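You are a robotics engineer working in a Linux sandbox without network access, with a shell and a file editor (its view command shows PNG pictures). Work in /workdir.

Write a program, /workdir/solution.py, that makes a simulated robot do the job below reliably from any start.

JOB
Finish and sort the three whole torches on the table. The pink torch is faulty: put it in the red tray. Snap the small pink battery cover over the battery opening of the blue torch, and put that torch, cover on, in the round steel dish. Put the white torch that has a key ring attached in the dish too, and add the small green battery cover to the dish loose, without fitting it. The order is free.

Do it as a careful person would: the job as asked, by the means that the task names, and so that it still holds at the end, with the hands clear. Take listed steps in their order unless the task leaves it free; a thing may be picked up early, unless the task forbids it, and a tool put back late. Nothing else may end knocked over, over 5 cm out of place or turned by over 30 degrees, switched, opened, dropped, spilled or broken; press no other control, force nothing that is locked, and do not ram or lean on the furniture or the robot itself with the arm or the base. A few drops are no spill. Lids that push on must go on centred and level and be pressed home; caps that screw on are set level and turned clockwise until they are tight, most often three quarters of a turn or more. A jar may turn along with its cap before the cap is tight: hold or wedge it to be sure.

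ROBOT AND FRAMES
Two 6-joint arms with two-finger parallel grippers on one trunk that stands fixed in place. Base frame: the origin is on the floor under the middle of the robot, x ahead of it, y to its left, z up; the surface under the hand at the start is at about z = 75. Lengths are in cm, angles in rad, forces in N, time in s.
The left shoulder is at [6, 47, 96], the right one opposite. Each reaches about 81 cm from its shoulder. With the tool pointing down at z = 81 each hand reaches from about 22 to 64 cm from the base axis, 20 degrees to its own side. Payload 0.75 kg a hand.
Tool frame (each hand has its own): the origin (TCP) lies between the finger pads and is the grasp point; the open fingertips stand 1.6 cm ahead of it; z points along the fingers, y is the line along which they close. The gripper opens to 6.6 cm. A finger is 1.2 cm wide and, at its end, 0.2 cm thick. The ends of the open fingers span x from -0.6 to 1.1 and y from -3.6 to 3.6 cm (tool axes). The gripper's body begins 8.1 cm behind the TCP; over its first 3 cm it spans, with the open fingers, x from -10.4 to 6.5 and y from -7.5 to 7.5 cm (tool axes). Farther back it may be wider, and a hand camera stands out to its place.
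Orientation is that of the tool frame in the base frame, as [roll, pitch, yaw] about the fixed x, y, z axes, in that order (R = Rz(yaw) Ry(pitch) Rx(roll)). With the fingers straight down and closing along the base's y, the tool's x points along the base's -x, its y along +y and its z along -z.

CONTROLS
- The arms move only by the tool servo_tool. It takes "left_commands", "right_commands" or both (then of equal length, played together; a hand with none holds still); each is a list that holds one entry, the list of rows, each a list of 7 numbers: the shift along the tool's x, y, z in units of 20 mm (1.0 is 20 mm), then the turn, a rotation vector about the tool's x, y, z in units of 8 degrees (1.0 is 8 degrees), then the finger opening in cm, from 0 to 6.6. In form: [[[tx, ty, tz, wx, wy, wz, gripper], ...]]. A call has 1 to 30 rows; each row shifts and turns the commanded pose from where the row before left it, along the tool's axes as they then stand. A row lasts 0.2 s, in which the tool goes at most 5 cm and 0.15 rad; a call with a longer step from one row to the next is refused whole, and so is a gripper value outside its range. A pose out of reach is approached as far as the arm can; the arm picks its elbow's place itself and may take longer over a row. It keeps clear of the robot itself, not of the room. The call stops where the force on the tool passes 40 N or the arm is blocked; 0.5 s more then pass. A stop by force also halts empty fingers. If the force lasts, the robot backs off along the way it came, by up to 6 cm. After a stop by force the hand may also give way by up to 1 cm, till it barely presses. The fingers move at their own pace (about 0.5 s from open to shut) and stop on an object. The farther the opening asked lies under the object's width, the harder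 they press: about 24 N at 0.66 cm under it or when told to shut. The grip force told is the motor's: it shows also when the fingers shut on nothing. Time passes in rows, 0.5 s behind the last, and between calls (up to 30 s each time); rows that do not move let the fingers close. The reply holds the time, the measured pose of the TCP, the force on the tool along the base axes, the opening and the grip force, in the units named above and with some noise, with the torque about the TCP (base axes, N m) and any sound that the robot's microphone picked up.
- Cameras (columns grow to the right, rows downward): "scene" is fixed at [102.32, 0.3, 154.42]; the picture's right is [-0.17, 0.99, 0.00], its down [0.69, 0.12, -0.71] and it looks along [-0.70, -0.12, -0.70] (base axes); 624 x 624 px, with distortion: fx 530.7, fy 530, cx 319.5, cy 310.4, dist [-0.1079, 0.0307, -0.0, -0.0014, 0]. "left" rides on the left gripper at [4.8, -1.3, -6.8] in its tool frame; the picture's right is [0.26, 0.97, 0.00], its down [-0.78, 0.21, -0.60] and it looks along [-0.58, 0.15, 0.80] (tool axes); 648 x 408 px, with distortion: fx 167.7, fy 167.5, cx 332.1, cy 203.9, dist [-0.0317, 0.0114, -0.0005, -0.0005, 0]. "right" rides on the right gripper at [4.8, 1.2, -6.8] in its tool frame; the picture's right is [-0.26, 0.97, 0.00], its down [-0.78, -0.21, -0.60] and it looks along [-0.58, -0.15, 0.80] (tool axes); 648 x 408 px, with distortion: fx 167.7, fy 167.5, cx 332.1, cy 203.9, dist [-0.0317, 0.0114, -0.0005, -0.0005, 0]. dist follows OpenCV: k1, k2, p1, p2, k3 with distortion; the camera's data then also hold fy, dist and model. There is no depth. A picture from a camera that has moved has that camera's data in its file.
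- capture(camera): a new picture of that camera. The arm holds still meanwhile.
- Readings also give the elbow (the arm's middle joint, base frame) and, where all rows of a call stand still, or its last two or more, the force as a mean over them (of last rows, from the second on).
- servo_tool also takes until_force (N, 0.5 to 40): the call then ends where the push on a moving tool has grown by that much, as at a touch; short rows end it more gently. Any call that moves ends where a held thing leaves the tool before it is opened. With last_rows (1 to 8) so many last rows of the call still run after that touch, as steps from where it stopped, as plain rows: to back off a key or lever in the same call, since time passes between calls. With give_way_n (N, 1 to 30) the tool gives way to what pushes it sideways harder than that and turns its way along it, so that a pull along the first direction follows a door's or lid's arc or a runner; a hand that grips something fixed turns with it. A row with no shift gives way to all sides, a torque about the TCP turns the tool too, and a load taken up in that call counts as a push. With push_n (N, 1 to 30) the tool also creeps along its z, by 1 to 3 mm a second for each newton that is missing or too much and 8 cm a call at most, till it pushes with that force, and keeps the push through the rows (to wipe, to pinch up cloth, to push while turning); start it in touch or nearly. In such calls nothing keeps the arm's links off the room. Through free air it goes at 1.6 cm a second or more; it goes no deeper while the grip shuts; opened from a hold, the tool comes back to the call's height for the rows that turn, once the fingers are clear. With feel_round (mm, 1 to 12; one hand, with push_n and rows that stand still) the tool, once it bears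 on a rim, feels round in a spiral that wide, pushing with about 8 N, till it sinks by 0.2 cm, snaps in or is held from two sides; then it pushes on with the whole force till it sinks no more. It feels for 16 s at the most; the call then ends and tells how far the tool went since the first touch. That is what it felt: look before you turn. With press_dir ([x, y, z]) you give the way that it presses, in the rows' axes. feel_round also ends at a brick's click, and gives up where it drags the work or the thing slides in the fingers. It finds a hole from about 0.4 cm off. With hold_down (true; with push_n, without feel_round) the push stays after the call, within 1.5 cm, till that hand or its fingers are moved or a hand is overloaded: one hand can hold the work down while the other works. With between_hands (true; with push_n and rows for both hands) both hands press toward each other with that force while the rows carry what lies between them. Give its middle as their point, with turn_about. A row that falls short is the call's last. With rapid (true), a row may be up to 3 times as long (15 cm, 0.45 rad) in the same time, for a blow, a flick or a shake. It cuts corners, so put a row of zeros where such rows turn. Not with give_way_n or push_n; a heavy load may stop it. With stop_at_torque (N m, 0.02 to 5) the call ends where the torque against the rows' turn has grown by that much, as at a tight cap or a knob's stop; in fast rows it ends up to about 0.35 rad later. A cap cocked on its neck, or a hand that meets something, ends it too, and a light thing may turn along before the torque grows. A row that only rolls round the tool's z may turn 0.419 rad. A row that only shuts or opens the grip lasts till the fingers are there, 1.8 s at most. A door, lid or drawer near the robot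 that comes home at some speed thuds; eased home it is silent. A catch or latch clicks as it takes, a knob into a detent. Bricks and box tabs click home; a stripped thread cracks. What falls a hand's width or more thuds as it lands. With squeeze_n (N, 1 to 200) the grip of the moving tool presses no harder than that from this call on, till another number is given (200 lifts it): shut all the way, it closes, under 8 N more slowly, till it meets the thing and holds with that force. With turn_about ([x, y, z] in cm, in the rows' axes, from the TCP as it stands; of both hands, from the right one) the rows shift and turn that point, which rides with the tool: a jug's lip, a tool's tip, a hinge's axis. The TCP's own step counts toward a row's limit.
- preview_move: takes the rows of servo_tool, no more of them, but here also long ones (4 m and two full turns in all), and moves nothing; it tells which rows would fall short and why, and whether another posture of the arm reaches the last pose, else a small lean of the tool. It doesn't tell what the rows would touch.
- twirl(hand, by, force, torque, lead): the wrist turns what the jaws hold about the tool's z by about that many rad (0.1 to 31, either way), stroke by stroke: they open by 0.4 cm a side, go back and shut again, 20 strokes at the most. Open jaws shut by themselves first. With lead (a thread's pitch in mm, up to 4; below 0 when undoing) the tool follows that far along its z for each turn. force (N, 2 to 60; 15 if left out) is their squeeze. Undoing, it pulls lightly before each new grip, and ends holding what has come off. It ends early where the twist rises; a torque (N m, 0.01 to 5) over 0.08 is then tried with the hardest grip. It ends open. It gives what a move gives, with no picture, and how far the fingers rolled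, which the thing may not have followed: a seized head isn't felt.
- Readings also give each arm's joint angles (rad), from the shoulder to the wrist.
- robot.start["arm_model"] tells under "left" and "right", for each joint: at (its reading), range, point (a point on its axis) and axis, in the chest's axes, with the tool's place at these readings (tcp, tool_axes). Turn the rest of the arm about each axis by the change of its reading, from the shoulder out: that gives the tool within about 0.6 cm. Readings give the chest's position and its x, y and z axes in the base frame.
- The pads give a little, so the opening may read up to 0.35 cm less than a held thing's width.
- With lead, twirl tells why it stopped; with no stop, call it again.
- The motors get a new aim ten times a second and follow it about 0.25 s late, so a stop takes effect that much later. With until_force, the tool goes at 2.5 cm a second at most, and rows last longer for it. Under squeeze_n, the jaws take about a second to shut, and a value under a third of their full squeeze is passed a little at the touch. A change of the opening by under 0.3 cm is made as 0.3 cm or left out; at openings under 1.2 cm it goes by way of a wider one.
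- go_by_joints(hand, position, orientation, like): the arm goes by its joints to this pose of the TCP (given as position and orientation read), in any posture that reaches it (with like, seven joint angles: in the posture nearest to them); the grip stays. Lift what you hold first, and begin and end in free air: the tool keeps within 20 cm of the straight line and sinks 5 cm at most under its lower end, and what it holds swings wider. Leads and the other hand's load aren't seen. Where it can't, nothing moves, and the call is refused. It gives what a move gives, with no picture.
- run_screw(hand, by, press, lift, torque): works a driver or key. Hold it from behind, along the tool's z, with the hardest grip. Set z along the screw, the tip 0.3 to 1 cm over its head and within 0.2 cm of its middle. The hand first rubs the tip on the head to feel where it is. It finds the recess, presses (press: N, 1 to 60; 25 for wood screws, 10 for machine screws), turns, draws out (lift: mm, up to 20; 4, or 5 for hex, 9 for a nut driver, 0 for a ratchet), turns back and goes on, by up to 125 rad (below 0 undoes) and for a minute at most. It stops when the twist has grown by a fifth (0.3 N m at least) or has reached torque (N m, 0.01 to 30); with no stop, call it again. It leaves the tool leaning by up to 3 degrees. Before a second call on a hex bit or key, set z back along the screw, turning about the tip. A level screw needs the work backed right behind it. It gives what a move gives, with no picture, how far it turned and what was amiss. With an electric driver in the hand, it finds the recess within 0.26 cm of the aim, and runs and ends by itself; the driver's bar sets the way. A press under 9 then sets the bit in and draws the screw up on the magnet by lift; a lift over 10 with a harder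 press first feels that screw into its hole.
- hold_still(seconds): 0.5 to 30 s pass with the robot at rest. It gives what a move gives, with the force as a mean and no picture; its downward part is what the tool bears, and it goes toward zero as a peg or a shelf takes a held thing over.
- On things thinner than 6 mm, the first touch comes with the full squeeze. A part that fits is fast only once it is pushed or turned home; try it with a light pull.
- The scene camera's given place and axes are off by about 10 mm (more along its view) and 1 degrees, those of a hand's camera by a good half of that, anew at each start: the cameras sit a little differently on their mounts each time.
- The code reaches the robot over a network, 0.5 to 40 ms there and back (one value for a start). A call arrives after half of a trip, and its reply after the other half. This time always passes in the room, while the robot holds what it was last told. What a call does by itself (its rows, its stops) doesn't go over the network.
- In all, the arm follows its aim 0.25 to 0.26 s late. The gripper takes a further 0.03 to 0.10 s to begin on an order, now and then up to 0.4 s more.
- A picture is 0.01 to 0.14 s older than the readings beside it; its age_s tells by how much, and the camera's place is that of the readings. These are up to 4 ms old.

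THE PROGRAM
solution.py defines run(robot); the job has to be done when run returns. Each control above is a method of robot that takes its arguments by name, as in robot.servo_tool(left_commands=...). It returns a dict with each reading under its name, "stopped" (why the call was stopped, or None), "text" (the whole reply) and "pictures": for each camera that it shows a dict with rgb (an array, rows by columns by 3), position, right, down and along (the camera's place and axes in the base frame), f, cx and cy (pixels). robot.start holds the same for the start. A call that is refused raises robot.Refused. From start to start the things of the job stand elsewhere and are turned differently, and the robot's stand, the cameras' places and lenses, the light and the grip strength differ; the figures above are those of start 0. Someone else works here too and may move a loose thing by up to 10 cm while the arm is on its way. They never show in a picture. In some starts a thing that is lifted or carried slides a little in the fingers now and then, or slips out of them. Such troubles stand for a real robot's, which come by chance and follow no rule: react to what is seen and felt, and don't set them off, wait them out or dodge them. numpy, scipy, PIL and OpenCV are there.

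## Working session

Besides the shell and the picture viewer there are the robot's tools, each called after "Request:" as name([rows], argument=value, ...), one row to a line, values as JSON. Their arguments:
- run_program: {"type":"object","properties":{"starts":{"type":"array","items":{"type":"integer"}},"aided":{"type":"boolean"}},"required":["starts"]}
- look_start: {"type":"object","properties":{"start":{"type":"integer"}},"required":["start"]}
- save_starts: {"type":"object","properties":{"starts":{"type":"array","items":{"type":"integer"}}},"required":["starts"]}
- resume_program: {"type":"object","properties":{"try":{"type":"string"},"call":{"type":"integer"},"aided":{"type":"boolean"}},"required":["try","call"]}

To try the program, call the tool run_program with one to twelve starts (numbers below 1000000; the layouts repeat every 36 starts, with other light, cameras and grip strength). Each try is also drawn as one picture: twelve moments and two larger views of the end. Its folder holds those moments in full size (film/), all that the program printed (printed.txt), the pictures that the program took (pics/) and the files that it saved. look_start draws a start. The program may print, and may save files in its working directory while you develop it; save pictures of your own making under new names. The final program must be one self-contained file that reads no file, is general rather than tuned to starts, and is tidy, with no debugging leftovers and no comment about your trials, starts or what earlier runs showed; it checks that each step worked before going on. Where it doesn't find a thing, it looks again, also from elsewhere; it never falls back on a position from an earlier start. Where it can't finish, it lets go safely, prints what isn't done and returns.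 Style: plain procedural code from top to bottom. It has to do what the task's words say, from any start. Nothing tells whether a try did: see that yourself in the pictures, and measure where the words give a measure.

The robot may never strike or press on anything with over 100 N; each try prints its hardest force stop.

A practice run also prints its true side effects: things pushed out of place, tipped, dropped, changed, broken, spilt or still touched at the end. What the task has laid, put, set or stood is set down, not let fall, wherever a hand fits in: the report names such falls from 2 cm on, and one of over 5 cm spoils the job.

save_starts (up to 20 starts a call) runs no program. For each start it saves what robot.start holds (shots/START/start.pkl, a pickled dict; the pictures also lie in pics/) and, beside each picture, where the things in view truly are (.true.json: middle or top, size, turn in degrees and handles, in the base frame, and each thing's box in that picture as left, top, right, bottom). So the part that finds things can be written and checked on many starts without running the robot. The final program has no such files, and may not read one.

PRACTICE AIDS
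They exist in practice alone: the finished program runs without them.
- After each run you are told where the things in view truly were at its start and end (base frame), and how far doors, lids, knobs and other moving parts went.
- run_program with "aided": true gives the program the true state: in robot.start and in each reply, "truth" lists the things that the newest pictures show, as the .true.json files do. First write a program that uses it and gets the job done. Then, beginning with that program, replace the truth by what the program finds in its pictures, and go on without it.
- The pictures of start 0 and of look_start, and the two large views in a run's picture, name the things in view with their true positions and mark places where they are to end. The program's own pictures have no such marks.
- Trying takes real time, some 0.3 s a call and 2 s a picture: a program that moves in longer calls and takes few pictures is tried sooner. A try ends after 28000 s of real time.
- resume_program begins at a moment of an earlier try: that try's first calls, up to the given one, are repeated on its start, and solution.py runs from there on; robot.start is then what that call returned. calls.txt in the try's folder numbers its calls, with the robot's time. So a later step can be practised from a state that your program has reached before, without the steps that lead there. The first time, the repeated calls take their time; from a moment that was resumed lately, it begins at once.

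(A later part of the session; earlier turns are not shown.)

View /workdir/tmp/m.png

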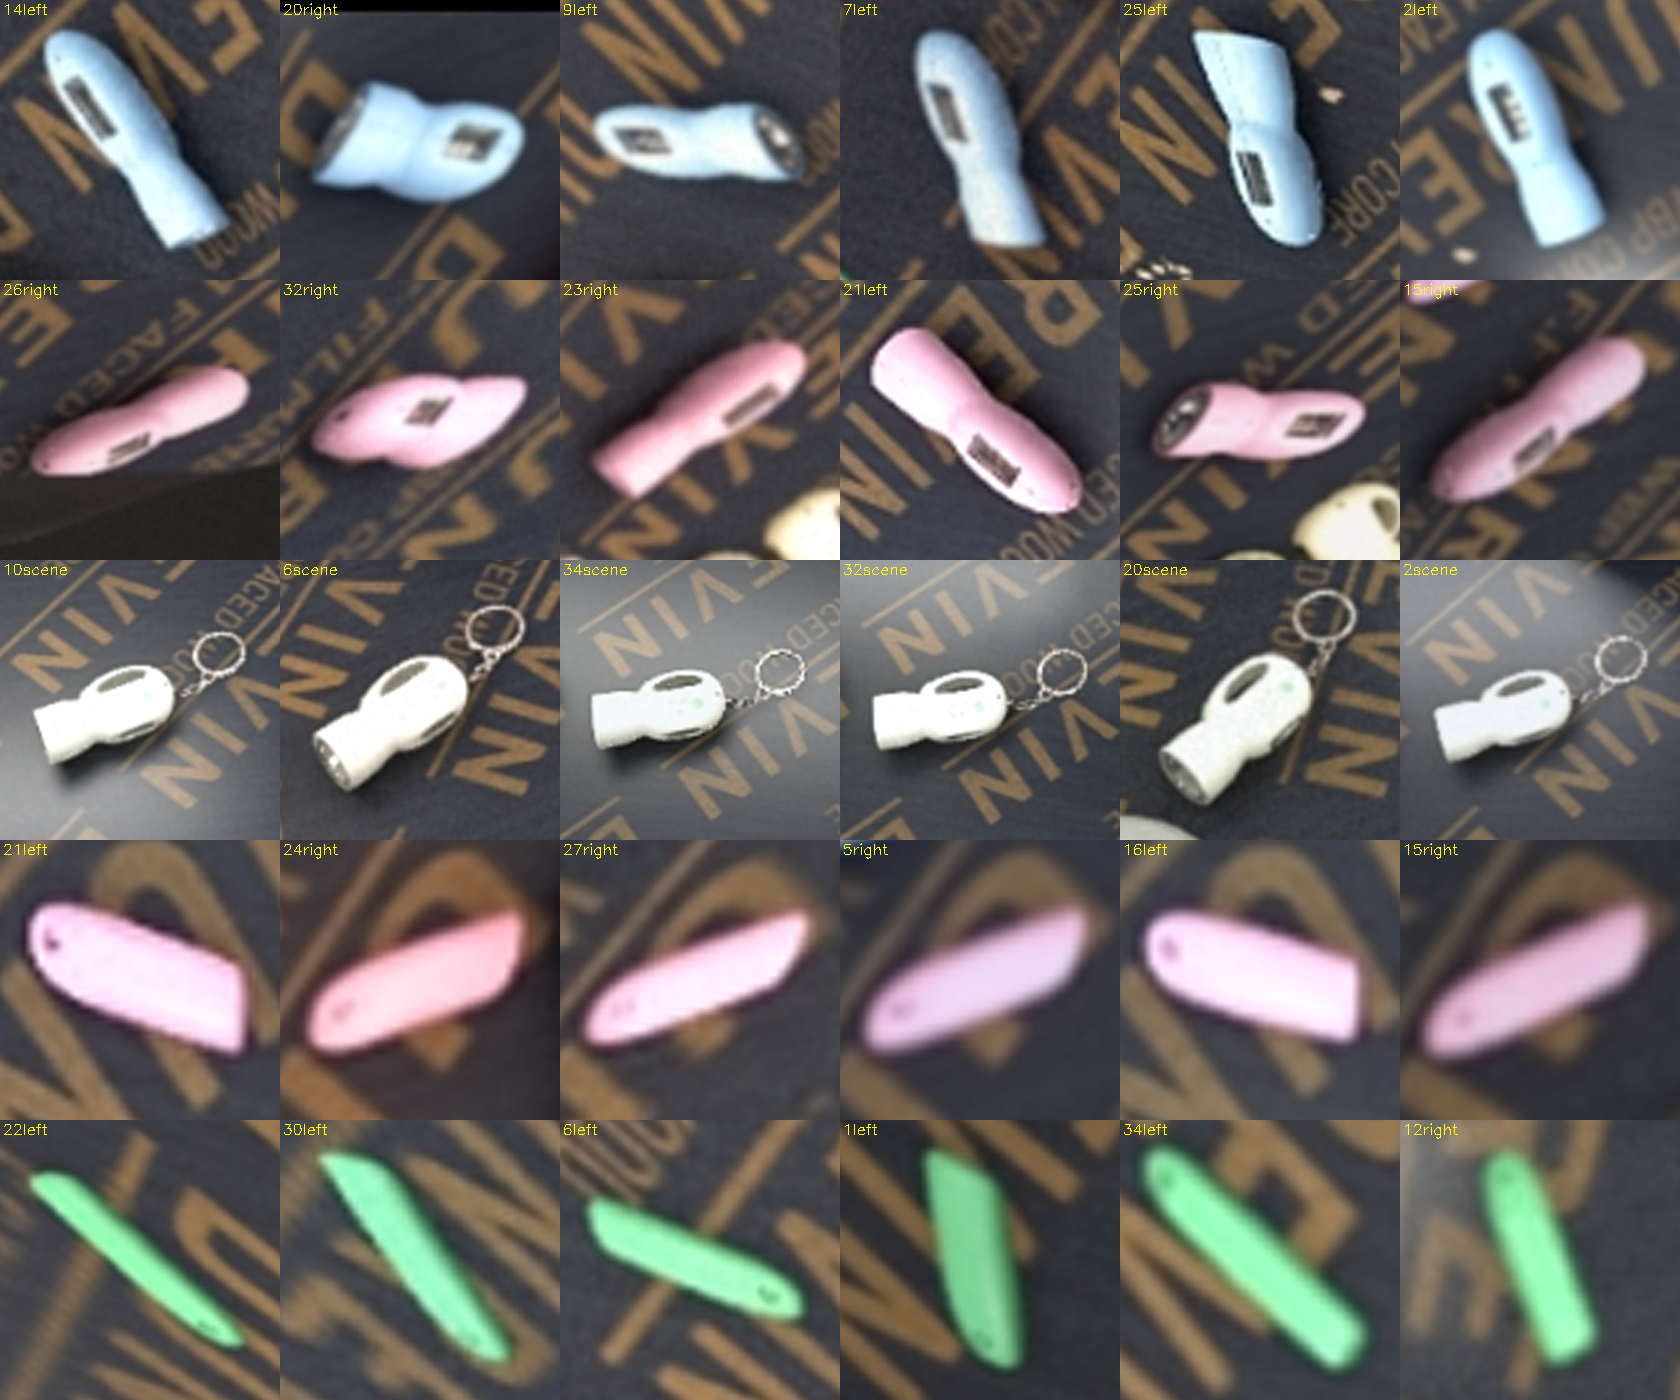

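```bash
cd /workdir; mkdir -p dev; cat > dev/base.py <<'E'
import pickle, time, os
import numpy as np, cv2
from scipy.spatial.transform import Rotation as Rot
LOG=[]
def log(tag,r):
    d={k:v for k,v in r.items() if k!='pictures'}
    d['pictures']={c:{k:(cv2.imencode('.png',v)[1] if k=='rgb' else v) for k,v in p.items()} for c,p in r.get('pictures',{}).items()}
    d['tag']=tag; LOG.append(d)
    return r
def dump():
    pickle.dump(LOG,open('log.pkl','wb'))
def pose(r,h):
    return np.array(r[h+'_position'],float), Rot.from_euler('xyz',r[h+'_orientation']).as_matrix()
def down(yaw):
    return Rot.from_euler('z',yaw).as_matrix()@np.diag([-1.,1,-1])
def rows(p0,R0,p1,R1,g,step=3.0,turn=0.12):
    w=Rot.from_matrix(R0.T@R1).as_rotvec()
    n=int(max(1,np.ceil(np.linalg.norm(p1-p0)/step),np.ceil(np.linalg.norm(w)/turn)))
    out=[];R=R0
    for i in range(n):
        out.append([*(R.T@(p1-p0)/n/2),*(w/n/np.radians(8)),g])
        R=R@Rot.from_rotvec(w/n).as_matrix()
    return [[float(x) for x in r] for r in out]
E
cat > dev/e1.py <<'E'
def run(robot):
    r=log('start',robot.start)
    print(os.getcwd(), [a for a in dir(robot) if not a.startswith('_')])
    T=r['truth']; print(type(T), T if len(str(T))<300 else str(T)[:600])
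    h='left'
    def mv(p,R,g=6.6,**k):
        nonlocal r
        p0,R0=pose(r,h)
        t=time.time()
        r=log('mv',robot.servo_tool(**{h+'_commands':[rows(p0,R0,np.array(p,float),R,g)]},**k))
        p1,R1=pose(r,h)
        print('to',p,'err',(p1-p).round(2),np.degrees(Rot.from_matrix(R1@R.T).as_rotvec()).round(2),'F',r[h+'_force'],r['stopped'],list(r['pictures']),round(time.time()-t,1),r['clock'])
    def raw(rw):
        nonlocal r
        r=log('raw',robot.servo_tool(**{h+'_commands':[rw]}))
        print('raw',rw[0],len(rw),r[h+'_position'],r[h+'_orientation'],r[h+'_force'],r[h+'_opening'])
    def cap(c):
        q=log('cap',robot.capture(camera=c))
        return q
    mv([35,10,90],down(0)); print(r['text'])
    q=cap('left'); print(q['text']); print(q.keys())
    for i in range(3): raw([[0,0,0,0,0,0,6.6]])
    mv([35,10,90],down(0))
    mv([35,10,90],down(0))
    for i in range(6): raw([[0.05,0,0,0,0,0,6.6]])
    for i in range(6): raw([[-0.05,0,0,0,0,0,6.6]])
    for i in range(6): raw([[0,0.05,0,0,0,0,6.6]])
    for i in range(6): raw([[0,0,0.05,0,0,0,6.6]])
    for i in range(6): raw([[0,0,-0.05,0,0,0,6.6]])
    mv([35,10,83],down(np.pi/2)); cap('left')
    mv([35,10,79.5],down(np.pi/2),3); cap('left')
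    mv([35,10,79.5],down(np.pi/2),0); cap('left')
    mv([35,10,86],down(np.pi/2),6.6)
    mv([24.8,6.5,86],down(np.radians(-31))); cap('left')
    mv([24.8,6.5,82],down(np.radians(-31))); cap('left')
    mv([26.8,5.3,80],down(np.radians(-31))); cap('left'); cap('scene')
    mv([24.8,6.5,90],down(np.radians(-31)))
    dump()
E
cat dev/base.py dev/e1.py > solution.py
```

```text
(no output)
```

Request:
run_program(starts=[0], aided=true)

```text
start 0: the program ran to its end; ended at 42 s after 52 calls; force stops 0; side effects: none; picture: runs/003_start0/film.png
truly, at the start (base frame, cm): torch middle [47.0, 13.6, 76.5], turned 27.0 degrees; red reject tray middle [25.6, 23.2, 76.7], turned 152.0 degrees; covered torch middle [24.8, 6.5, 76.5], turned -31.0 degrees; steel parts dish middle [41.7, -13.1, 76.7], turned -73.0 degrees; battery cover middle [21.7, -24.2, 75.2], turned 134.0 degrees; torch middle [64.9, -22.9, 76.2], turned -69.0 degrees; battery cover middle [35.0, 10.0, 75.2], turned 90.0 degrees; index card middle [51.0, -57.0, 75.1], turned 90.0 degrees; microfibre cloth middle [29.8, -66.3, 75.3], its own corners [[40.6, -76.5, 75.3], [40.1, -56.1, 75.3], [19.5, -56.5, 75.3], [20.0, -76.9, 75.4]], 100% lying open; hair tie middle [66.7, -36.2, 81.1], turned 90.0 degrees; mating upper half middle [57.0, 13.8, 75.7], turned 41.0 degrees; tuck box lid middle [67.0, -37.0, 80.4], turned to -0.0 degrees (shut 0.0, open 150.0); sponge middle [64.5, -56.0, 76.6]; lower shell middle [58.5, 9.9, 75.7], turned 71.0 degrees; light module middle [58.4, 3.9, 75.7], turned -131.0 degrees; tuck box middle [66.7, -37.0, 77.7], turned 90.0 degrees
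truly, at the end (base frame, cm): torch middle [47.0, 13.6, 76.5], turned 27.0 degrees; red reject tray middle [25.6, 23.2, 76.7], turned 152.0 degrees; covered torch middle [24.8, 6.5, 76.5], turned -31.0 degrees; steel parts dish middle [41.7, -13.1, 76.7], turned -73.0 degrees; battery cover middle [21.7, -24.2, 75.2], turned 134.0 degrees; torch middle [64.9, -22.9, 76.2], turned -69.0 degrees; battery cover middle [35.0, 10.0, 75.2], turned 90.0 degrees; index card middle [51.0, -57.0, 75.1], turned 90.0 degrees; mating upper half middle [57.0, 13.8, 75.7], turned 41.0 degrees; microfibre cloth middle [29.8, -66.3, 75.3], its own corners [[40.6, -76.5, 75.3], [40.1, -56.1, 75.3], [19.5, -56.5, 75.3], [20.0, -76.9, 75.4]], 100% lying open; lower shell middle [58.5, 9.9, 75.7], turned 71.0 degrees; light module middle [58.4, 3.9, 75.7], turned -131.0 degrees; light module middle [58.1, -2.0, 75.5], turned -96.0 degrees; hair tie middle [66.7, -36.2, 81.1], turned 90.0 degrees; tuck box lid middle [67.0, -37.0, 80.4], turned to -0.0 degrees (shut 0.0, open 150.0); sponge middle [64.5, -56.0, 76.6]
truly, parts that move: tuck box lid turns from 0 (shut) to 150 (open) degrees: -0 at the start, -0 to -0 on the way, -0 at the end
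, 4.6, 1.0] 6.6
raw [0, 0.05, 0, 0, 0, 0, 6.6] 1 [34.93, 10.01, 89.86] [3.14, 0.0, -3.133] [2.8, -4.8, 3.4] 6.6
raw [0, 0.05, 0, 0, 0, 0, 6.6] 1 [34.97, 10.04, 89.84] [3.14, 0.0, -3.133] [2.6, -5.2, 3.3] 6.6
raw [0, 0.05, 0, 0, 0, 0, 6.6] 1 [34.93, 10.25, 89.64] [3.135, -0.004, -3.133] [4.3, -6.4, 2.2] 6.6
raw [0, 0.05, 0, 0, 0, 0, 6.6] 1 [34.92, 10.4, 89.51] [3.133, -0.005, -3.133] [4.2, -7.9, 2.4] 6.6
raw [0, 0.05, 0, 0, 0, 0, 6.6] 1 [34.83, 10.56, 89.36] [3.128, -0.009, -3.133] [7.4, -9.1, 2.7] 6.6
raw [0, 0, 0.05, 0, 0, 0, 6.6] 1 [34.84, 10.56, 89.34] [3.129, -0.007, -3.133] [6.7, -8.9, 2.6] 6.6
raw [0, 0, 0.05, 0, 0, 0, 6.6] 1 [34.81, 10.61, 89.18] [3.128, -0.009, -3.133] [6.3, -9.4, 2.4] 6.6
raw [0, 0, 0.05, 0, 0, 0, 6.6] 1 [34.85, 10.63, 89.13] [3.129, -0.007, -3.133] [6.2, -8.1, 2.6] 6.6
raw [0, 0, 0.05, 0, 0, 0, 6.6] 1 [34.85, 10.63, 89.13] [3.131, -0.007, -3.133] [7.0, -7.0, 2.6] 6.6
raw [0, 0, 0.05, 0, 0, 0, 6.6] 1 [34.87, 10.61, 89.1] [3.131, -0.006, -3.133] [4.3, -6.5, 2.8] 6.6
raw [0, 0, 0.05, 0, 0, 0, 6.6] 1 [34.89, 10.59, 89.09] [3.133, -0.004, -3.133] [4.8, -6.5, 3.2] 6.6
raw [0, 0, -0.05, 0, 0, 0, 6.6] 1 [34.9, 10.59, 89.08] [3.133, -0.004, -3.133] [-0.5, -0.3, -0.6] 6.6
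raw [0, 0, -0.05, 0, 0, 0, 6.6] 1 [34.92, 10.61, 89.09] [3.133, -0.006, -3.133] [-3.3, 3.1, -2.6] 6.6
raw [0, 0, -0.05, 0, 0, 0, 6.6] 1 [34.93, 10.62, 89.09] [3.133, -0.006, -3.133] [-3.0, 3.1, -2.2] 6.6
raw [0, 0, -0.05, 0, 0, 0, 6.6] 1 [34.91, 10.64, 89.1] [3.131, -0.006, -3.133] [-1.2, 1.2, -2.5] 6.6
raw [0, 0, -0.05, 0, 0, 0, 6.6] 1 [34.89, 10.71, 89.11] [3.129, -0.007, -3.133] [-5.0, 6.7, -4.0] 6.6
raw [0, 0, -0.05, 0, 0, 0, 6.6] 1 [34.88, 10.72, 89.16] [3.128, -0.009, -3.133] [-5.6, 7.0, -4.3] 6.6
to [35, 10, 83] err [ 0.34 -0.22  0.95] [-0.52 -0.32 -0.58] F [-3.1, 4.7, 4.1] None [] 1.2 31.1
to [35, 10, 79.5] err [-0.02 -0.27  0.36] [-0.17 -0.21  0.1 ] F [1.9, -1.6, 4.7] None [] 0.4 32.1
to [35, 10, 79.5] err [-0.04 -0.12 -0.21] [-0.17 -0.09  0.1 ] F [2.2, -2.7, 5.0] None [] 0.4 33.4
to [35, 10, 86] err [-0.42  0.86 -2.  ] [1.89 1.41 0.13] F [-0.9, 0.1, -8.3] None [] 0.4 34.6
to [24.8, 6.5, 86] err [ 0.38 -0.22  0.37] [-0.18 -0.7   0.03] F [7.3, -12.5, -3.3] None [] 1.3 38.8
to [24.8, 6.5, 82] err [ 0.14 -0.3   1.54] [-1.54 -0.94 -0.1 ] F [2.4, -3.0, 5.5] None [] 0.4 39.8
to [26.8, 5.3, 80] err [-0.39  0.17 -0.11] [ 0.43  0.21 -0.2 ] F [-7.4, 12.8, 1.5] None [] 0.3 40.8
to [24.8, 6.5, 90] err [ 0.38  0.34 -1.9 ] [1.59 0.92 0.19] F [-0.6, 0.7, -7.2] None [] 0.5 42.2
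```

```bash
cd /workdir; ls -R runs/003_start0 | head -50; cut -c1-700 runs/003_start0/printed.txt | head -75
```

```text
runs/003_start0:
calls.txt
film
film.png
log.pkl
pics
printed.txt
solution.py

runs/003_start0/film:
00_0s.png
01_6s.png
02_11s.png
03_11s.png
04_16s.png
05_21s.png
06_26s.png
07_32s.png
08_39s.png
09_39s.png
10_41s.png
11_42s.png

runs/003_start0/pics:
000_left.json
000_left.png
000_right.json
000_right.png
000_scene.json
000_scene.png
002_left.json
002_left.png
044_left.json
044_left.png
047_left.json
047_left.png
049_left.json
049_left.png
053_left.json
053_left.png
055_left.json
055_left.png
057_left.json
057_left.png
058_scene.json
058_scene.png
/workdir/runs/003_start0 ['Refused', 'start']
<class 'list'> [{'name': 'torch', 'centre': [47.0, 13.6, 76.5], 'size': [6.3, 2.6, 3.2], 'yaw': 27.0, 'tilt': 7, 'foot_top_z': [74.5, 78.5]}, {'name': 'red reject tray', 'centre': [25.6, 23.2, 76.7], 'size': [11.0, 13.0, 3.5], 'yaw': 152.0, 'tilt': 0, 'foot_top_z': [75.0, 78.5]}, {'name': 'covered torch', 'centre': [24.8, 6.5, 76.5], 'size': [6.3, 2.6, 3.2], 'yaw': -31.0, 'tilt': 7, 'foot_top_z': [74.5, 78.4]}, {'name': 'steel parts dish', 'centre': [41.7, -13.1, 76.7], 'size': [12.0, 11.7, 3.3], 'yaw': -73.0, 'tilt': 0, 'foot_top_z': [75.0, 78.3]}, {'name': 'battery cover', 'centre': [21.7, -24.2, 75.2], 's
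to [35, 10, 90] err [ 0.07 -0.05  0.52] [-0.32 -0.29 -0.09] F [3.0, -4.3, 4.0] None [] 0.6 1.8
clock: 1.8
left_position: [35.07, 9.95, 90.52]
left_orientation: [-3.136, 0.005, 3.14]
left_force: [3.0, -4.3, 4.0]
left_wrist_torque: [0.29, 0.22, -0.01]
left_opening: 6.6
left_grasp_force: 0.1
left_joint angles: [0.906, 0.457, 0.0, 1.447, 0.0, 1.23, 0.904]
left_elbow: [17.5, 32.41, 120.28]
right_position: [39.62, -46.92, 103.66]
right_orientation: [3.142, -0.007, 3.142]
right_force: [0.5, 1.2, 0.8]
right_wrist_torque: [-0.08, 0.21, -0.02]
right_opening: 6.6
right_grasp_force: 0.1
right_joint angles: [0.002, -0.068, 0.0, 1.73, 0.0, 1.489, 0.002]
right_elbow: [9.91, -47.02, 126.3]
left joints allow a turn about the tool's z of: [3.84, -2.094]
chest position: [0.0, 0.0, 96.01]
chest axes: [[1.0, 0.0, 0.0], [0.0, 1.0, 0.0], [0.0, 0.0, 1.0]]
taken
dict_keys(['stopped', 'text', 'taken', 'truth', 'pictures'])
raw [0, 0, 0, 0, 0, 0, 6.6] 1 [35.04, 9.98, 90.38] [-3.136, 0.005, 3.14] [4.1, -3.6, 5.1] 6.6
raw [0, 0, 0, 0, 0, 0, 6.6] 1 [35.03, 9.99, 90.36] [-3.136, 0.005, 3.14] [3.7, -4.0, 3.3] 6.6
raw [0, 0, 0, 0, 0, 0, 6.6] 1 [35.03, 9.99, 90.34] [-3.136, 0.005, 3.14] [2.7, -3.7, 3.5] 6.6
to [35, 10, 90] err [ 0.   -0.01  0.17] [-0.21 -0.11 -0.09] F [-10.1, 11.7, -1.4] None [] 0.3 4.8
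to [35, 10, 90] err [ 0.   -0.01  0.14] [-0.09  0.   -0.09] F [-3.5, 5.3, 2.7] None [] 0.3 5.5
raw [0.05, 0, 0, 0, 0, 0, 6.6] 1 [35.0, 9.99, 90.13] [-3.14, 0.0, 3.14] [0.9, -0.8, 4.9] 6.6
raw [0.05, 0, 0, 0, 0, 0, 6.6] 1 [34.97, 10.03, 90.12] [-3.14, 0.0, 3.14] [1.0, -0.5, 3.8] 6.6
raw [0.05, 0, 0, 0, 0, 0, 6.6] 1 [34.96, 10.04, 90.08] [-3.14, 0.0, 3.14] [3.2, -3.7, 4.2] 6.6
raw [0.05, 0, 0, 0, 0, 0, 6.6] 1 [34.89, 9.96, 90.03] [3.142, 0.001, -3.134] [1.6, -2.1, 3.4] 6.6
raw [0.05, 0, 0, 0, 0, 0, 6.6] 1 [34.67, 10.02, 89.82] [3.138, -0.002, -3.134] [3.9, -5.1, 4.3] 6.6
raw [0.05, 0, 0, 0, 0, 0, 6.6] 1 [34.57, 10.01, 89.79] [3.138, -0.002, -3.134] [4.3, -4.5, 4.0] 6.6
raw [-0.05, 0, 0, 0, 0, 0, 6.6] 1 [34.56, 10.01, 89.77] [3.136, -0.002, -3.134] [-0.7, 0.7, 2.6] 6.6
raw [-0.05, 0, 0, 0, 0, 0, 6.6] 1 [34.56, 10.01, 89.77] [3.136, -0.002, -3.134] [-2.4, 2.4, 0.9] 6.6
raw [-0.05, 0, 0, 0, 0, 0, 6.6] 1 [34.57, 10.02, 89.76] [3.136, -0.002, -3.134] [-2.1, 2.8, 1.4] 6.6
raw [-0.05, 0, 0, 0, 0, 0, 6.6] 1 [34.59, 10.03, 89.76] [3.136, -0.002, -3.134] [-4.6, 5.5, 0.2] 6.6
raw [-0.05, 0, 0, 0, 0, 0, 6.6] 1 [34.71, 9.99, 89.87] [3.14, 0.0, -3.133] [-9.7, 13.0, -3.0] 6.6
raw [-0.05, 0, 0, 0, 0, 0, 6.6] 1 [34.82, 9.93, 89.87] [3.14, 0.002, -3.133] [-10.5, 12.6, -1.3] 6.6
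raw [0, 0.05, 0, 0, 0, 0, 6.6] 1 [34.9, 9.98, 89.87] [3.14, 0.002, -3.133] [-4.9, 4.6, 1.0] 6.6
raw [0, 0.05, 0, 0, 0, 0, 6.6] 1 [34.93, 10.01, 89.86] [3.14, 0.0, -3.133] [2.8, -4.8, 3.4] 6.6
raw [0, 0.05, 0, 0, 0, 0, 6.6] 1 [34.97, 10.04, 89.84] [3.14, 0.0, -3.133] [2.6, -5.2, 3.3] 6.6
raw [0, 0.05, 0, 0, 0, 0, 6.6] 1 [34.93, 10.25, 89.64] [3.135, -0.004, -3.133] [4.3, -6.4, 2.2] 6.6
raw [0, 0.05, 0, 0, 0, 0, 6.6] 1 [34.92, 10.4, 89.51] [3.133, -0.005, -3.133] [4.2, -7.9, 2.4] 6.6
raw [0, 0.05, 0, 0, 0, 0, 6.6] 1 [34.83, 10.56, 89.36] [3.128, -0.009, -3.133] [7.4, -9.1, 2.7] 6.6
raw [0, 0, 0.05, 0, 0, 0, 6.6] 1 [34.84, 10.56, 89.34] [3.129, -0.007, -3.133] [6.7, -8.9, 2.6] 6.6
raw [0, 0, 0.05, 0, 0, 0, 6.6] 1 [34.81, 10.61, 89.18] [3.128, -0.009, -3.133] [6.3, -9.4, 2.4] 6.6
raw [0, 0, 0.05, 0, 0, 0, 6.6] 1 [34.85, 10.63, 89.13] [3.129, -0.007, -3.133] [6.2, -8.1, 2.6] 6.6
raw [0, 0, 0.05, 0, 0, 0, 6.6] 1 [34.85, 10.63, 89.13] [3.131, -0.007, -3.133] [7.0, -7.0, 2.6] 6.6
raw [0, 0, 0.05, 0, 0, 0, 6.6] 1 [34.87, 10.61, 89.1] [3.131, -0.006, -3.133] [4.3, -6.5, 2.8] 6.6
raw [0, 0, 0.05, 0, 0, 0, 6.6] 1 [34.89, 10.59, 89.09] [3.133, -0.004, -3.133] [4.8, -6.5, 3.2] 6.6
raw [0, 0, -0.05, 0, 0, 0, 6.6] 1 [34.9, 10.59, 89.08] [3.133, -0.004, -3.133] [-0.5, -0.3, -0.6] 6.6
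raw [0, 0, -0.05, 0, 0, 0, 6.6] 1 [34.92, 10.61, 89.09] [3.133, -0.006, -3.133] [-3.3, 3.1, -2.6] 6.6
raw [0, 0, -0.05, 0, 0, 0, 6.6] 1 [34.93, 10.62, 89.09] [3.133, -0.006, -3.133] [-3.0, 3.1, -2.2] 6.6
raw [0, 0, -0.05, 0, 0, 0, 6.6] 1 [34.91, 10.64, 89.1] [3.131, -0.006, -3.133] [-1.2, 1.2, -2.5] 6.6
raw [0, 0, -0.05, 0, 0, 0, 6.6] 1 [34.89, 10.71, 89.11] [3.129, -0.007, -3.133] [-5.0, 6.7, -4.0] 6.6
raw [0, 0, -0.05, 0, 0, 0, 6.6] 1 [34.88, 10.72, 89.16] [3.128, -0.009, -3.133] [-5.6, 7.0, -4.3] 6.6
to [35, 10, 83] err [ 0.34 -0.22  0.95] [-0.52 -0.32 -0.58] F [-3.1, 4.7, 4.1] None [] 1.2 31.1
to [35, 10, 79.5] err [-0.02 -0.27  0.36] [-0.17 -0.21  0.1 ] F [1.9, -1.6, 4.7] None [] 0.4 32.1
to [35, 10, 79.5] err [-0.04 -0.12 -0.21] [-0.17 -0.09  0.1 ] F [2.2, -2.7, 5.0] None [] 0.4 33.4
to [35, 10, 86] err [-0.42  0.86 -2.  ] [1.89 1.41 0.13] F [-0.9, 0.1, -8.3] None [] 0.4 34.6
to [24.8, 6.5, 86] err [ 0.38 -0.22  0.37] [-0.18 -0.7   0.03] F [7.3, -12.5, -3.3] None [] 1.3 38.8
to [24.8, 6.5, 82] err [ 0.14 -0.3   1.54] [-1.54 -0.94 -0.1 ] F [2.4, -3.0, 5.5] None [] 0.4 39.8
to [26.8, 5.3, 80] err [-0.39  0.17 -0.11] [ 0.43  0.21 -0.2 ] F [-7.4, 12.8, 1.5] None [] 0.3 40.8
to [24.8, 6.5, 90] err [ 0.38  0.34 -1.9 ] [1.59 0.92 0.19] F [-0.6, 0.7, -7.2] None [] 0.5 42.2
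```

```bash
cd /workdir; cat > dev/mont.py <<'E'
import sys,cv2,numpy as np
def mont(ims,cols,out='tmp/m.png'):
    H=max(i.shape[0] for i in ims);W=max(i.shape[1] for i in ims)
    ims=[cv2.copyMakeBorder(i,0,H-i.shape[0],0,W-i.shape[1],0) for i in ims]
    while len(ims)%cols: ims.append(np.zeros_like(ims[0]))
    cv2.imwrite(out,np.vstack([np.hstack(ims[i:i+cols]) for i in range(0,len(ims),cols)]))
if __name__=='__main__':
    ims=[]
    for f in sys.argv[2:]:
        i=cv2.imread(f); cv2.putText(i,f.split('/')[-1],(2,14),0,0.5,(0,255,255),1); ims.append(i)
    mont(ims,int(sys.argv[1]))
E
python3 dev/mont.py 2 runs/003_start0/pics/0{44,47,49,53,55,57}_left.png
```

```text
(no output)
```

View /workdir/tmp/m.png

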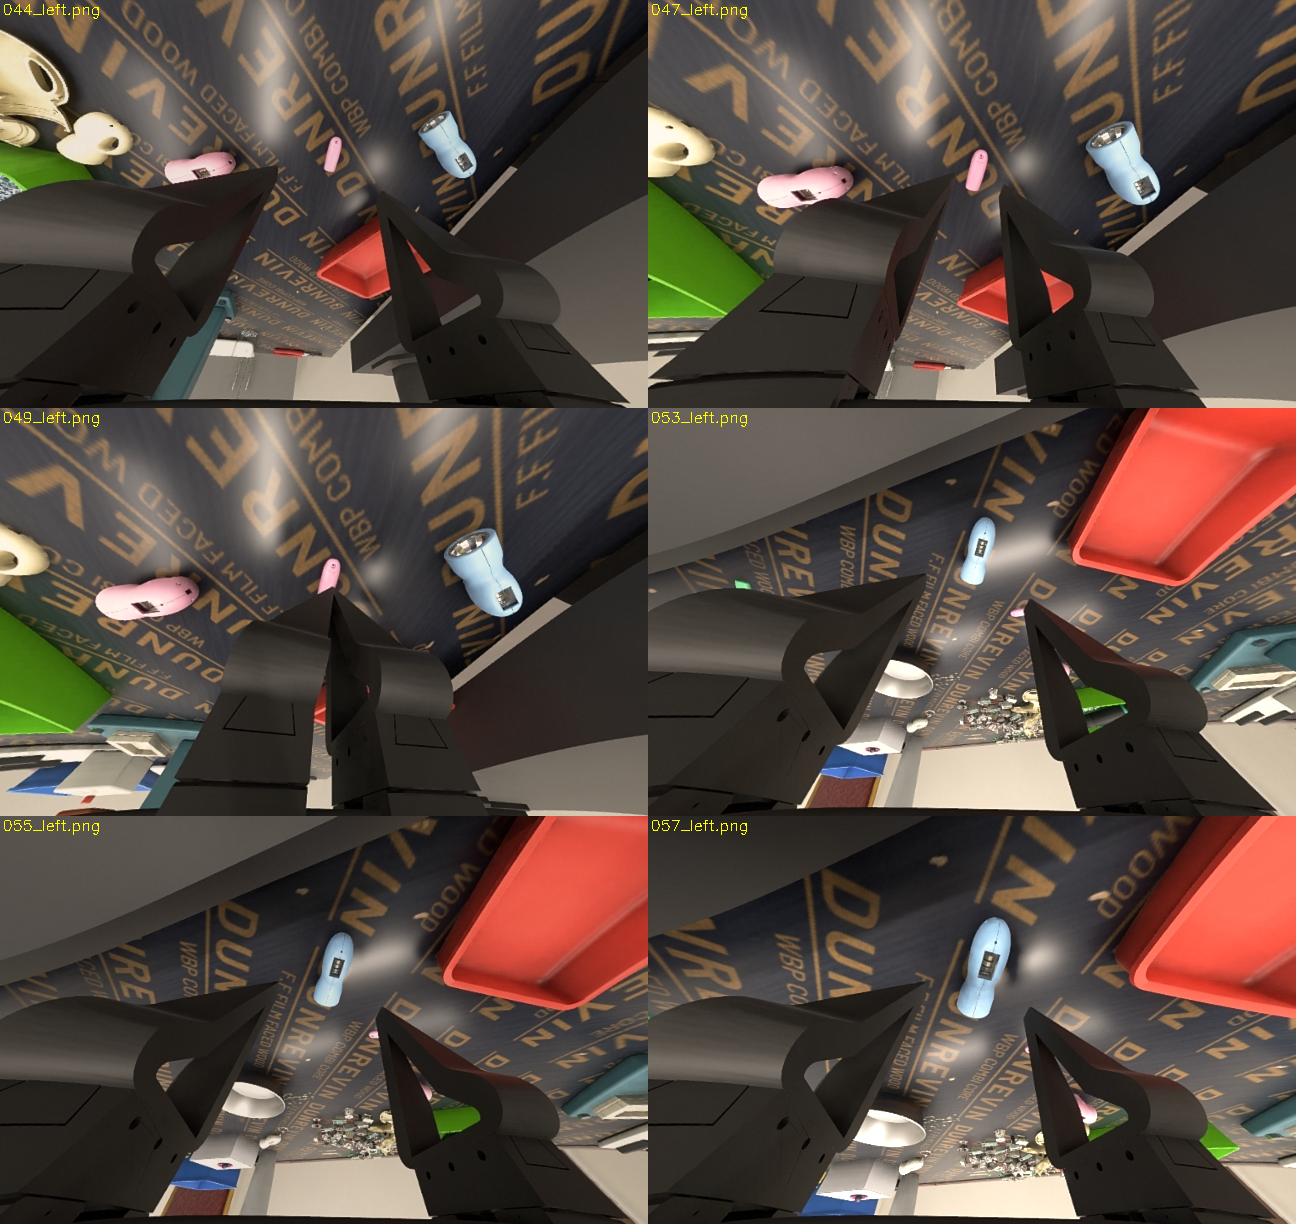

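View /workdir/runs/003_start0/film.png

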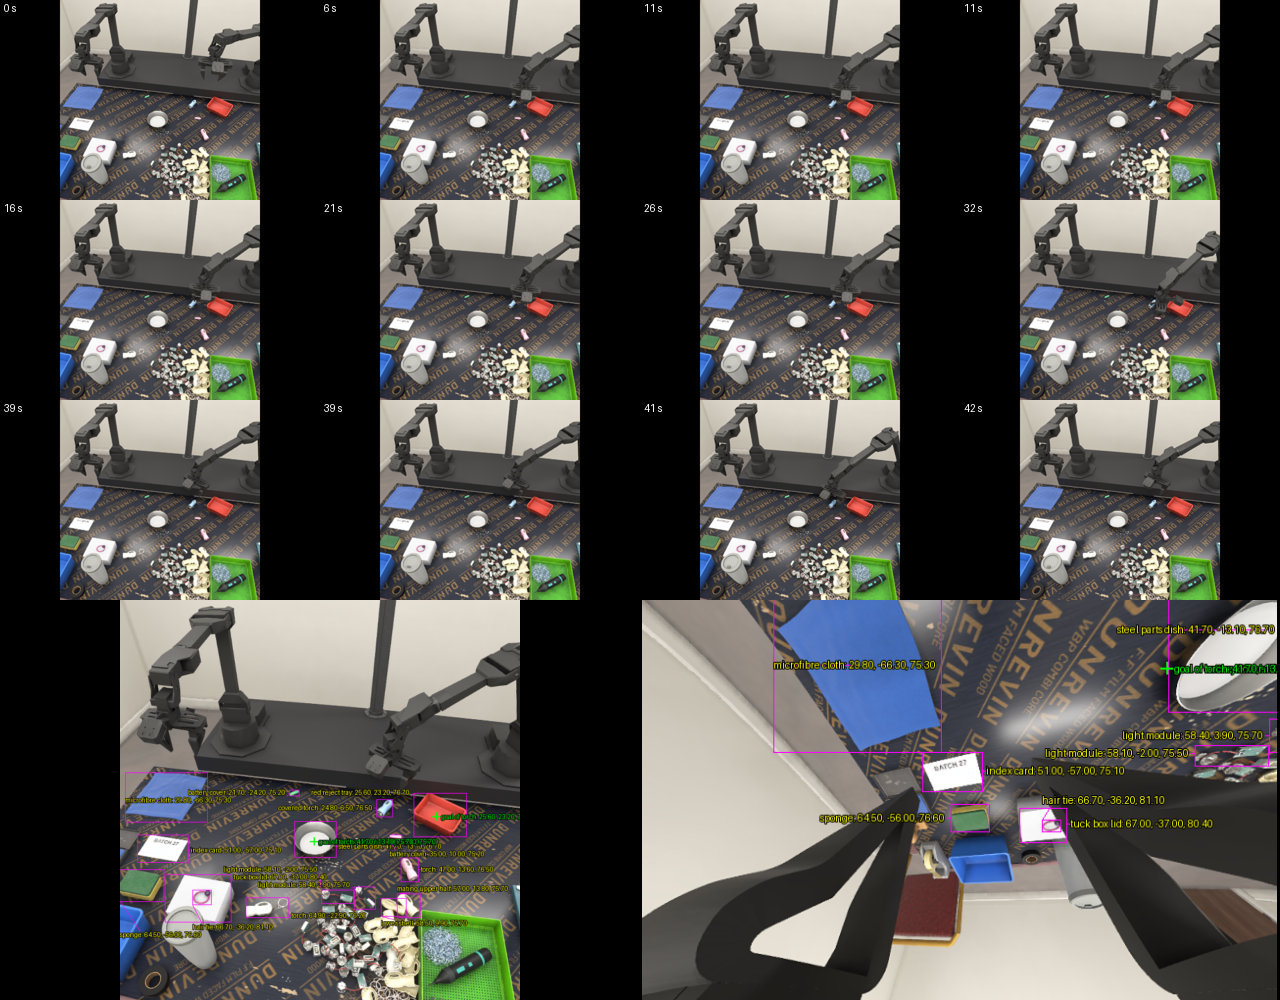

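```bash
cd /workdir; cat > tmp/a.py <<'E'
import sys; sys.path.insert(0,'dev')
from base import *
from mont import mont
np.set_printoptions(suppress=True,linewidth=200)
ims=[]
for i in range(36):
    s=pickle.load(open(f'shots/{i}/start.pkl','rb'))
    o=[]
    for h in ['left','right']:
        p,R=pose(s,h); c=s['pictures'][h]
        o.append(f"{(R.T@(c['position']-p)).round(1)} {(R.T@c['along']).round(2)} {(R.T@c['right']).round(2)} f{c['f']} {c['rgb'].shape[:2]} o{s[h+'_opening']}")
    print(i,*o,c['cx'],c['cy'],c['dist'][:2],c['model'], s['pictures']['scene']['rgb'].shape[:2])
    if i in range(1,13): ims.append(cv2.imread(f'shots/{i}/pics/000_left.png'))
mont(ims,3)
E
python3 tmp/a.py
```

```text
0 [ 4.7 -1.2 -6.8] [-0.58  0.15  0.8 ] [ 0.25  0.97 -0.  ] f167.7 (408, 648) o6.6 [ 4.8  1.2 -6.8] [-0.58 -0.15  0.8 ] [-0.26  0.97 -0.  ] f167.7 (408, 648) o6.6 332.1 203.9 [-0.0317  0.0114] radial (624, 624)
1 [ 4.7 -1.3 -6.8] [-0.58  0.15  0.8 ] [ 0.26  0.97 -0.  ] f167.7 (408, 648) o6.61 [ 4.7  1.3 -6.8] [-0.58 -0.15  0.8 ] [-0.26  0.97  0.  ] f167.7 (408, 648) o6.61 332.1 203.9 [-0.0317  0.0114] radial (624, 624)
2 [ 4.8 -1.3 -6.8] [-0.58  0.16  0.8 ] [ 0.26  0.97 -0.  ] f167.7 (408, 648) o6.61 [ 4.7  1.2 -6.9] [-0.58 -0.15  0.8 ] [-0.26  0.97 -0.  ] f167.7 (408, 648) o6.61 332.1 203.9 [-0.0317  0.0114] radial (624, 624)
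3 [ 4.8 -1.3 -6.8] [-0.58  0.15  0.8 ] [0.26 0.97 0.  ] f167.7 (408, 648) o6.61 [ 4.8  1.3 -6.8] [-0.58 -0.15  0.8 ] [-0.26  0.97  0.  ] f167.7 (408, 648) o6.61 332.1 203.9 [-0.0317  0.0114] radial (624, 624)
4 [ 4.8 -1.3 -6.7] [-0.58  0.15  0.8 ] [0.26 0.97 0.  ] f167.7 (408, 648) o6.6 [ 4.7  1.3 -6.8] [-0.58 -0.15  0.8 ] [-0.26  0.97 -0.  ] f167.7 (408, 648) o6.6 332.1 203.9 [-0.0317  0.0114] radial (624, 624)
5 [ 4.7 -1.3 -6.8] [-0.58  0.15  0.8 ] [ 0.26  0.97 -0.  ] f167.7 (408, 648) o6.6 [ 4.8  1.3 -6.8] [-0.58 -0.15  0.8 ] [-0.26  0.97  0.  ] f167.7 (408, 648) o6.6 332.1 203.9 [-0.0317  0.0114] radial (624, 624)
6 [ 4.7 -1.2 -6.8] [-0.58  0.15  0.8 ] [ 0.26  0.97 -0.  ] f167.7 (408, 648) o6.6 [ 4.8  1.3 -6.8] [-0.58 -0.15  0.8 ] [-0.26  0.97  0.  ] f167.7 (408, 648) o6.6 332.1 203.9 [-0.0317  0.0114] radial (624, 624)
7 [ 4.8 -1.2 -6.8] [-0.58  0.15  0.8 ] [0.26 0.97 0.  ] f167.7 (408, 648) o6.6 [ 4.8  1.2 -6.8] [-0.58 -0.15  0.8 ] [-0.26  0.97  0.  ] f167.7 (408, 648) o6.6 332.1 203.9 [-0.0317  0.0114] radial (624, 624)
8 [ 4.7 -1.2 -6.8] [-0.57  0.15  0.8 ] [ 0.26  0.97 -0.  ] f167.7 (408, 648) o6.6 [ 4.8  1.2 -6.8] [-0.57 -0.15  0.8 ] [-0.26  0.97  0.  ] f167.7 (408, 648) o6.6 332.1 203.9 [-0.0317  0.0114] radial (624, 624)
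9 [ 4.8 -1.3 -6.7] [-0.58  0.15  0.8 ] [ 0.25  0.97 -0.  ] f167.7 (408, 648) o6.6 [ 4.7  1.3 -6.8] [-0.58 -0.15  0.8 ] [-0.26  0.97 -0.  ] f167.7 (408, 648) o6.6 332.1 203.9 [-0.0317  0.0114] radial (624, 624)
10 [ 4.8 -1.3 -6.8] [-0.58  0.15  0.8 ] [ 0.26  0.97 -0.  ] f167.7 (408, 648) o6.59 [ 4.8  1.3 -6.8] [-0.58 -0.15  0.8 ] [-0.26  0.97 -0.  ] f167.7 (408, 648) o6.59 332.1 203.9 [-0.0317  0.0114] radial (624, 624)
11 [ 4.8 -1.2 -6.7] [-0.58  0.15  0.8 ] [0.26 0.97 0.  ] f167.7 (408, 648) o6.59 [ 4.7  1.2 -6.8] [-0.58 -0.15  0.8 ] [-0.25  0.97 -0.  ] f167.7 (408, 648) o6.59 332.1 203.9 [-0.0317  0.0114] radial (624, 624)
12 [ 4.7 -1.3 -6.8] [-0.58  0.15  0.8 ] [0.26 0.97 0.  ] f167.7 (408, 648) o6.6 [ 4.8  1.3 -6.8] [-0.58 -0.15  0.8 ] [-0.26  0.97  0.  ] f167.7 (408, 648) o6.6 332.1 203.9 [-0.0317  0.0114] radial (624, 624)
13 [ 4.8 -1.2 -6.8] [-0.58  0.15  0.8 ] [0.26 0.97 0.  ] f167.7 (408, 648) o6.6 [ 4.7  1.2 -6.8] [-0.58 -0.15  0.8 ] [-0.25  0.97  0.  ] f167.7 (408, 648) o6.6 332.1 203.9 [-0.0317  0.0114] radial (624, 624)
14 [ 4.8 -1.3 -6.8] [-0.58  0.15  0.8 ] [ 0.25  0.97 -0.  ] f167.7 (408, 648) o6.6 [ 4.7  1.3 -6.8] [-0.58 -0.15  0.8 ] [-0.26  0.97  0.  ] f167.7 (408, 648) o6.6 332.1 203.9 [-0.0317  0.0114] radial (624, 624)
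15 [ 4.8 -1.3 -6.7] [-0.58  0.15  0.8 ] [ 0.26  0.97 -0.  ] f167.7 (408, 648) o6.6 [ 4.7  1.3 -6.8] [-0.58 -0.15  0.8 ] [-0.26  0.97 -0.  ] f167.7 (408, 648) o6.6 332.1 203.9 [-0.0317  0.0114] radial (624, 624)
16 [ 4.7 -1.2 -6.8] [-0.58  0.15  0.8 ] [0.26 0.97 0.  ] f167.7 (408, 648) o6.6 [ 4.8  1.2 -6.8] [-0.58 -0.15  0.8 ] [-0.26  0.97  0.  ] f167.7 (408, 648) o6.6 332.1 203.9 [-0.0317  0.0114] radial (624, 624)
17 [ 4.7 -1.3 -6.8] [-0.57  0.15  0.8 ] [ 0.26  0.97 -0.  ] f167.7 (408, 648) o6.6 [ 4.8  1.3 -6.8] [-0.58 -0.15  0.8 ] [-0.26  0.97  0.  ] f167.7 (408, 648) o6.6 332.1 203.9 [-0.0317  0.0114] radial (624, 624)
18 [ 4.8 -1.3 -6.8] [-0.58  0.15  0.8 ] [ 0.26  0.97 -0.  ] f167.7 (408, 648) o6.6 [ 4.7  1.3 -6.8] [-0.58 -0.15  0.8 ] [-0.26  0.97  0.  ] f167.7 (408, 648) o6.6 332.1 203.9 [-0.0317  0.0114] radial (624, 624)
19 [ 4.8 -1.3 -6.7] [-0.58  0.15  0.8 ] [0.26 0.97 0.  ] f167.7 (408, 648) o6.59 [ 4.7  1.3 -6.8] [-0.58 -0.15  0.8 ] [-0.25  0.97  0.  ] f167.7 (408, 648) o6.59 332.1 203.9 [-0.0317  0.0114] radial (624, 624)
20 [ 4.8 -1.3 -6.7] [-0.58  0.15  0.8 ] [ 0.26  0.97 -0.  ] f167.7 (408, 648) o6.6 [ 4.7  1.3 -6.8] [-0.58 -0.15  0.8 ] [-0.26  0.97 -0.  ] f167.7 (408, 648) o6.6 332.1 203.9 [-0.0317  0.0114] radial (624, 624)
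21 [ 4.7 -1.3 -6.8] [-0.58  0.15  0.8 ] [ 0.26  0.97 -0.  ] f167.7 (408, 648) o6.59 [ 4.8  1.3 -6.8] [-0.58 -0.15  0.8 ] [-0.25  0.97 -0.  ] f167.7 (408, 648) o6.59 332.1 203.9 [-0.0317  0.0114] radial (624, 624)
22 [ 4.7 -1.3 -6.7] [-0.58  0.15  0.8 ] [0.26 0.97 0.  ] f167.7 (408, 648) o6.6 [ 4.8  1.3 -6.8] [-0.58 -0.15  0.8 ] [-0.26  0.97  0.  ] f167.7 (408, 648) o6.6 332.1 203.9 [-0.0317  0.0114] radial (624, 624)
23 [ 4.8 -1.3 -6.7] [-0.58  0.15  0.8 ] [ 0.26  0.97 -0.  ] f167.7 (408, 648) o6.59 [ 4.7  1.3 -6.8] [-0.58 -0.15  0.8 ] [-0.26  0.97 -0.  ] f167.7 (408, 648) o6.59 332.1 203.9 [-0.0317  0.0114] radial (624, 624)
24 [ 4.8 -1.3 -6.7] [-0.58  0.15  0.8 ] [0.25 0.97 0.  ] f167.7 (408, 648) o6.59 [ 4.8  1.3 -6.8] [-0.58 -0.15  0.8 ] [-0.26  0.97 -0.  ] f167.7 (408, 648) o6.59 332.1 203.9 [-0.0317  0.0114] radial (624, 624)
25 [ 4.8 -1.3 -6.7] [-0.58  0.15  0.8 ] [0.25 0.97 0.  ] f167.7 (408, 648) o6.59 [ 4.7  1.3 -6.8] [-0.58 -0.15  0.8 ] [-0.26  0.97 -0.  ] f167.7 (408, 648) o6.59 332.1 203.9 [-0.0317  0.0114] radial (624, 624)
26 [ 4.7 -1.2 -6.8] [-0.58  0.15  0.8 ] [ 0.25  0.97 -0.  ] f167.7 (408, 648) o6.61 [ 4.8  1.2 -6.8] [-0.58 -0.15  0.8 ] [-0.26  0.97 -0.  ] f167.7 (408, 648) o6.61 332.1 203.9 [-0.0317  0.0114] radial (624, 624)
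27 [ 4.8 -1.3 -6.8] [-0.58  0.15  0.8 ] [0.26 0.97 0.  ] f167.7 (408, 648) o6.59 [ 4.8  1.3 -6.8] [-0.58 -0.15  0.8 ] [-0.26  0.97  0.  ] f167.7 (408, 648) o6.59 332.1 203.9 [-0.0317  0.0114] radial (624, 624)
28 [ 4.8 -1.2 -6.7] [-0.58  0.15  0.8 ] [0.26 0.97 0.  ] f167.7 (408, 648) o6.6 [ 4.7  1.2 -6.8] [-0.58 -0.15  0.8 ] [-0.26  0.97  0.  ] f167.7 (408, 648) o6.6 332.1 203.9 [-0.0317  0.0114] radial (624, 624)
29 [ 4.8 -1.2 -6.7] [-0.58  0.15  0.8 ] [0.26 0.97 0.  ] f167.7 (408, 648) o6.6 [ 4.7  1.2 -6.8] [-0.58 -0.15  0.8 ] [-0.26  0.97  0.  ] f167.7 (408, 648) o6.6 332.1 203.9 [-0.0317  0.0114] radial (624, 624)
30 [ 4.8 -1.3 -6.7] [-0.58  0.15  0.8 ] [0.26 0.97 0.  ] f167.7 (408, 648) o6.61 [ 4.7  1.2 -6.8] [-0.58 -0.15  0.8 ] [-0.26  0.97  0.  ] f167.7 (408, 648) o6.61 332.1 203.9 [-0.0317  0.0114] radial (624, 624)
31 [ 4.8 -1.3 -6.8] [-0.58  0.15  0.8 ] [0.26 0.97 0.  ] f167.7 (408, 648) o6.6 [ 4.8  1.3 -6.8] [-0.58 -0.15  0.8 ] [-0.26  0.97 -0.  ] f167.7 (408, 648) o6.6 332.1 203.9 [-0.0317  0.0114] radial (624, 624)
32 [ 4.7 -1.2 -6.8] [-0.58  0.15  0.8 ] [ 0.26  0.97 -0.  ] f167.7 (408, 648) o6.6 [ 4.8  1.2 -6.8] [-0.58 -0.15  0.8 ] [-0.25  0.97 -0.  ] f167.7 (408, 648) o6.6 332.1 203.9 [-0.0317  0.0114] radial (624, 624)
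33 [ 4.7 -1.3 -6.6] [-0.58  0.15  0.8 ] [ 0.26  0.97 -0.  ] f167.7 (408, 648) o6.61 [ 4.8  1.3 -6.8] [-0.58 -0.15  0.8 ] [-0.26  0.97  0.  ] f167.7 (408, 648) o6.61 332.1 203.9 [-0.0317  0.0114] radial (624, 624)
34 [ 4.7 -1.2 -6.7] [-0.58  0.15  0.8 ] [ 0.26  0.97 -0.  ] f167.7 (408, 648) o6.59 [ 4.8  1.2 -6.8] [-0.58 -0.15  0.8 ] [-0.26  0.97  0.  ] f167.7 (408, 648) o6.59 332.1 203.9 [-0.0317  0.0114] radial (624, 624)
35 [ 4.8 -1.3 -6.8] [-0.58  0.15  0.8 ] [ 0.25  0.97 -0.  ] f167.7 (408, 648) o6.6 [ 4.8  1.3 -6.8] [-0.58 -0.15  0.8 ] [-0.26  0.97 -0.  ] f167.7 (408, 648) o6.6 332.1 203.9 [-0.0317  0.0114] radial (624, 624)
```

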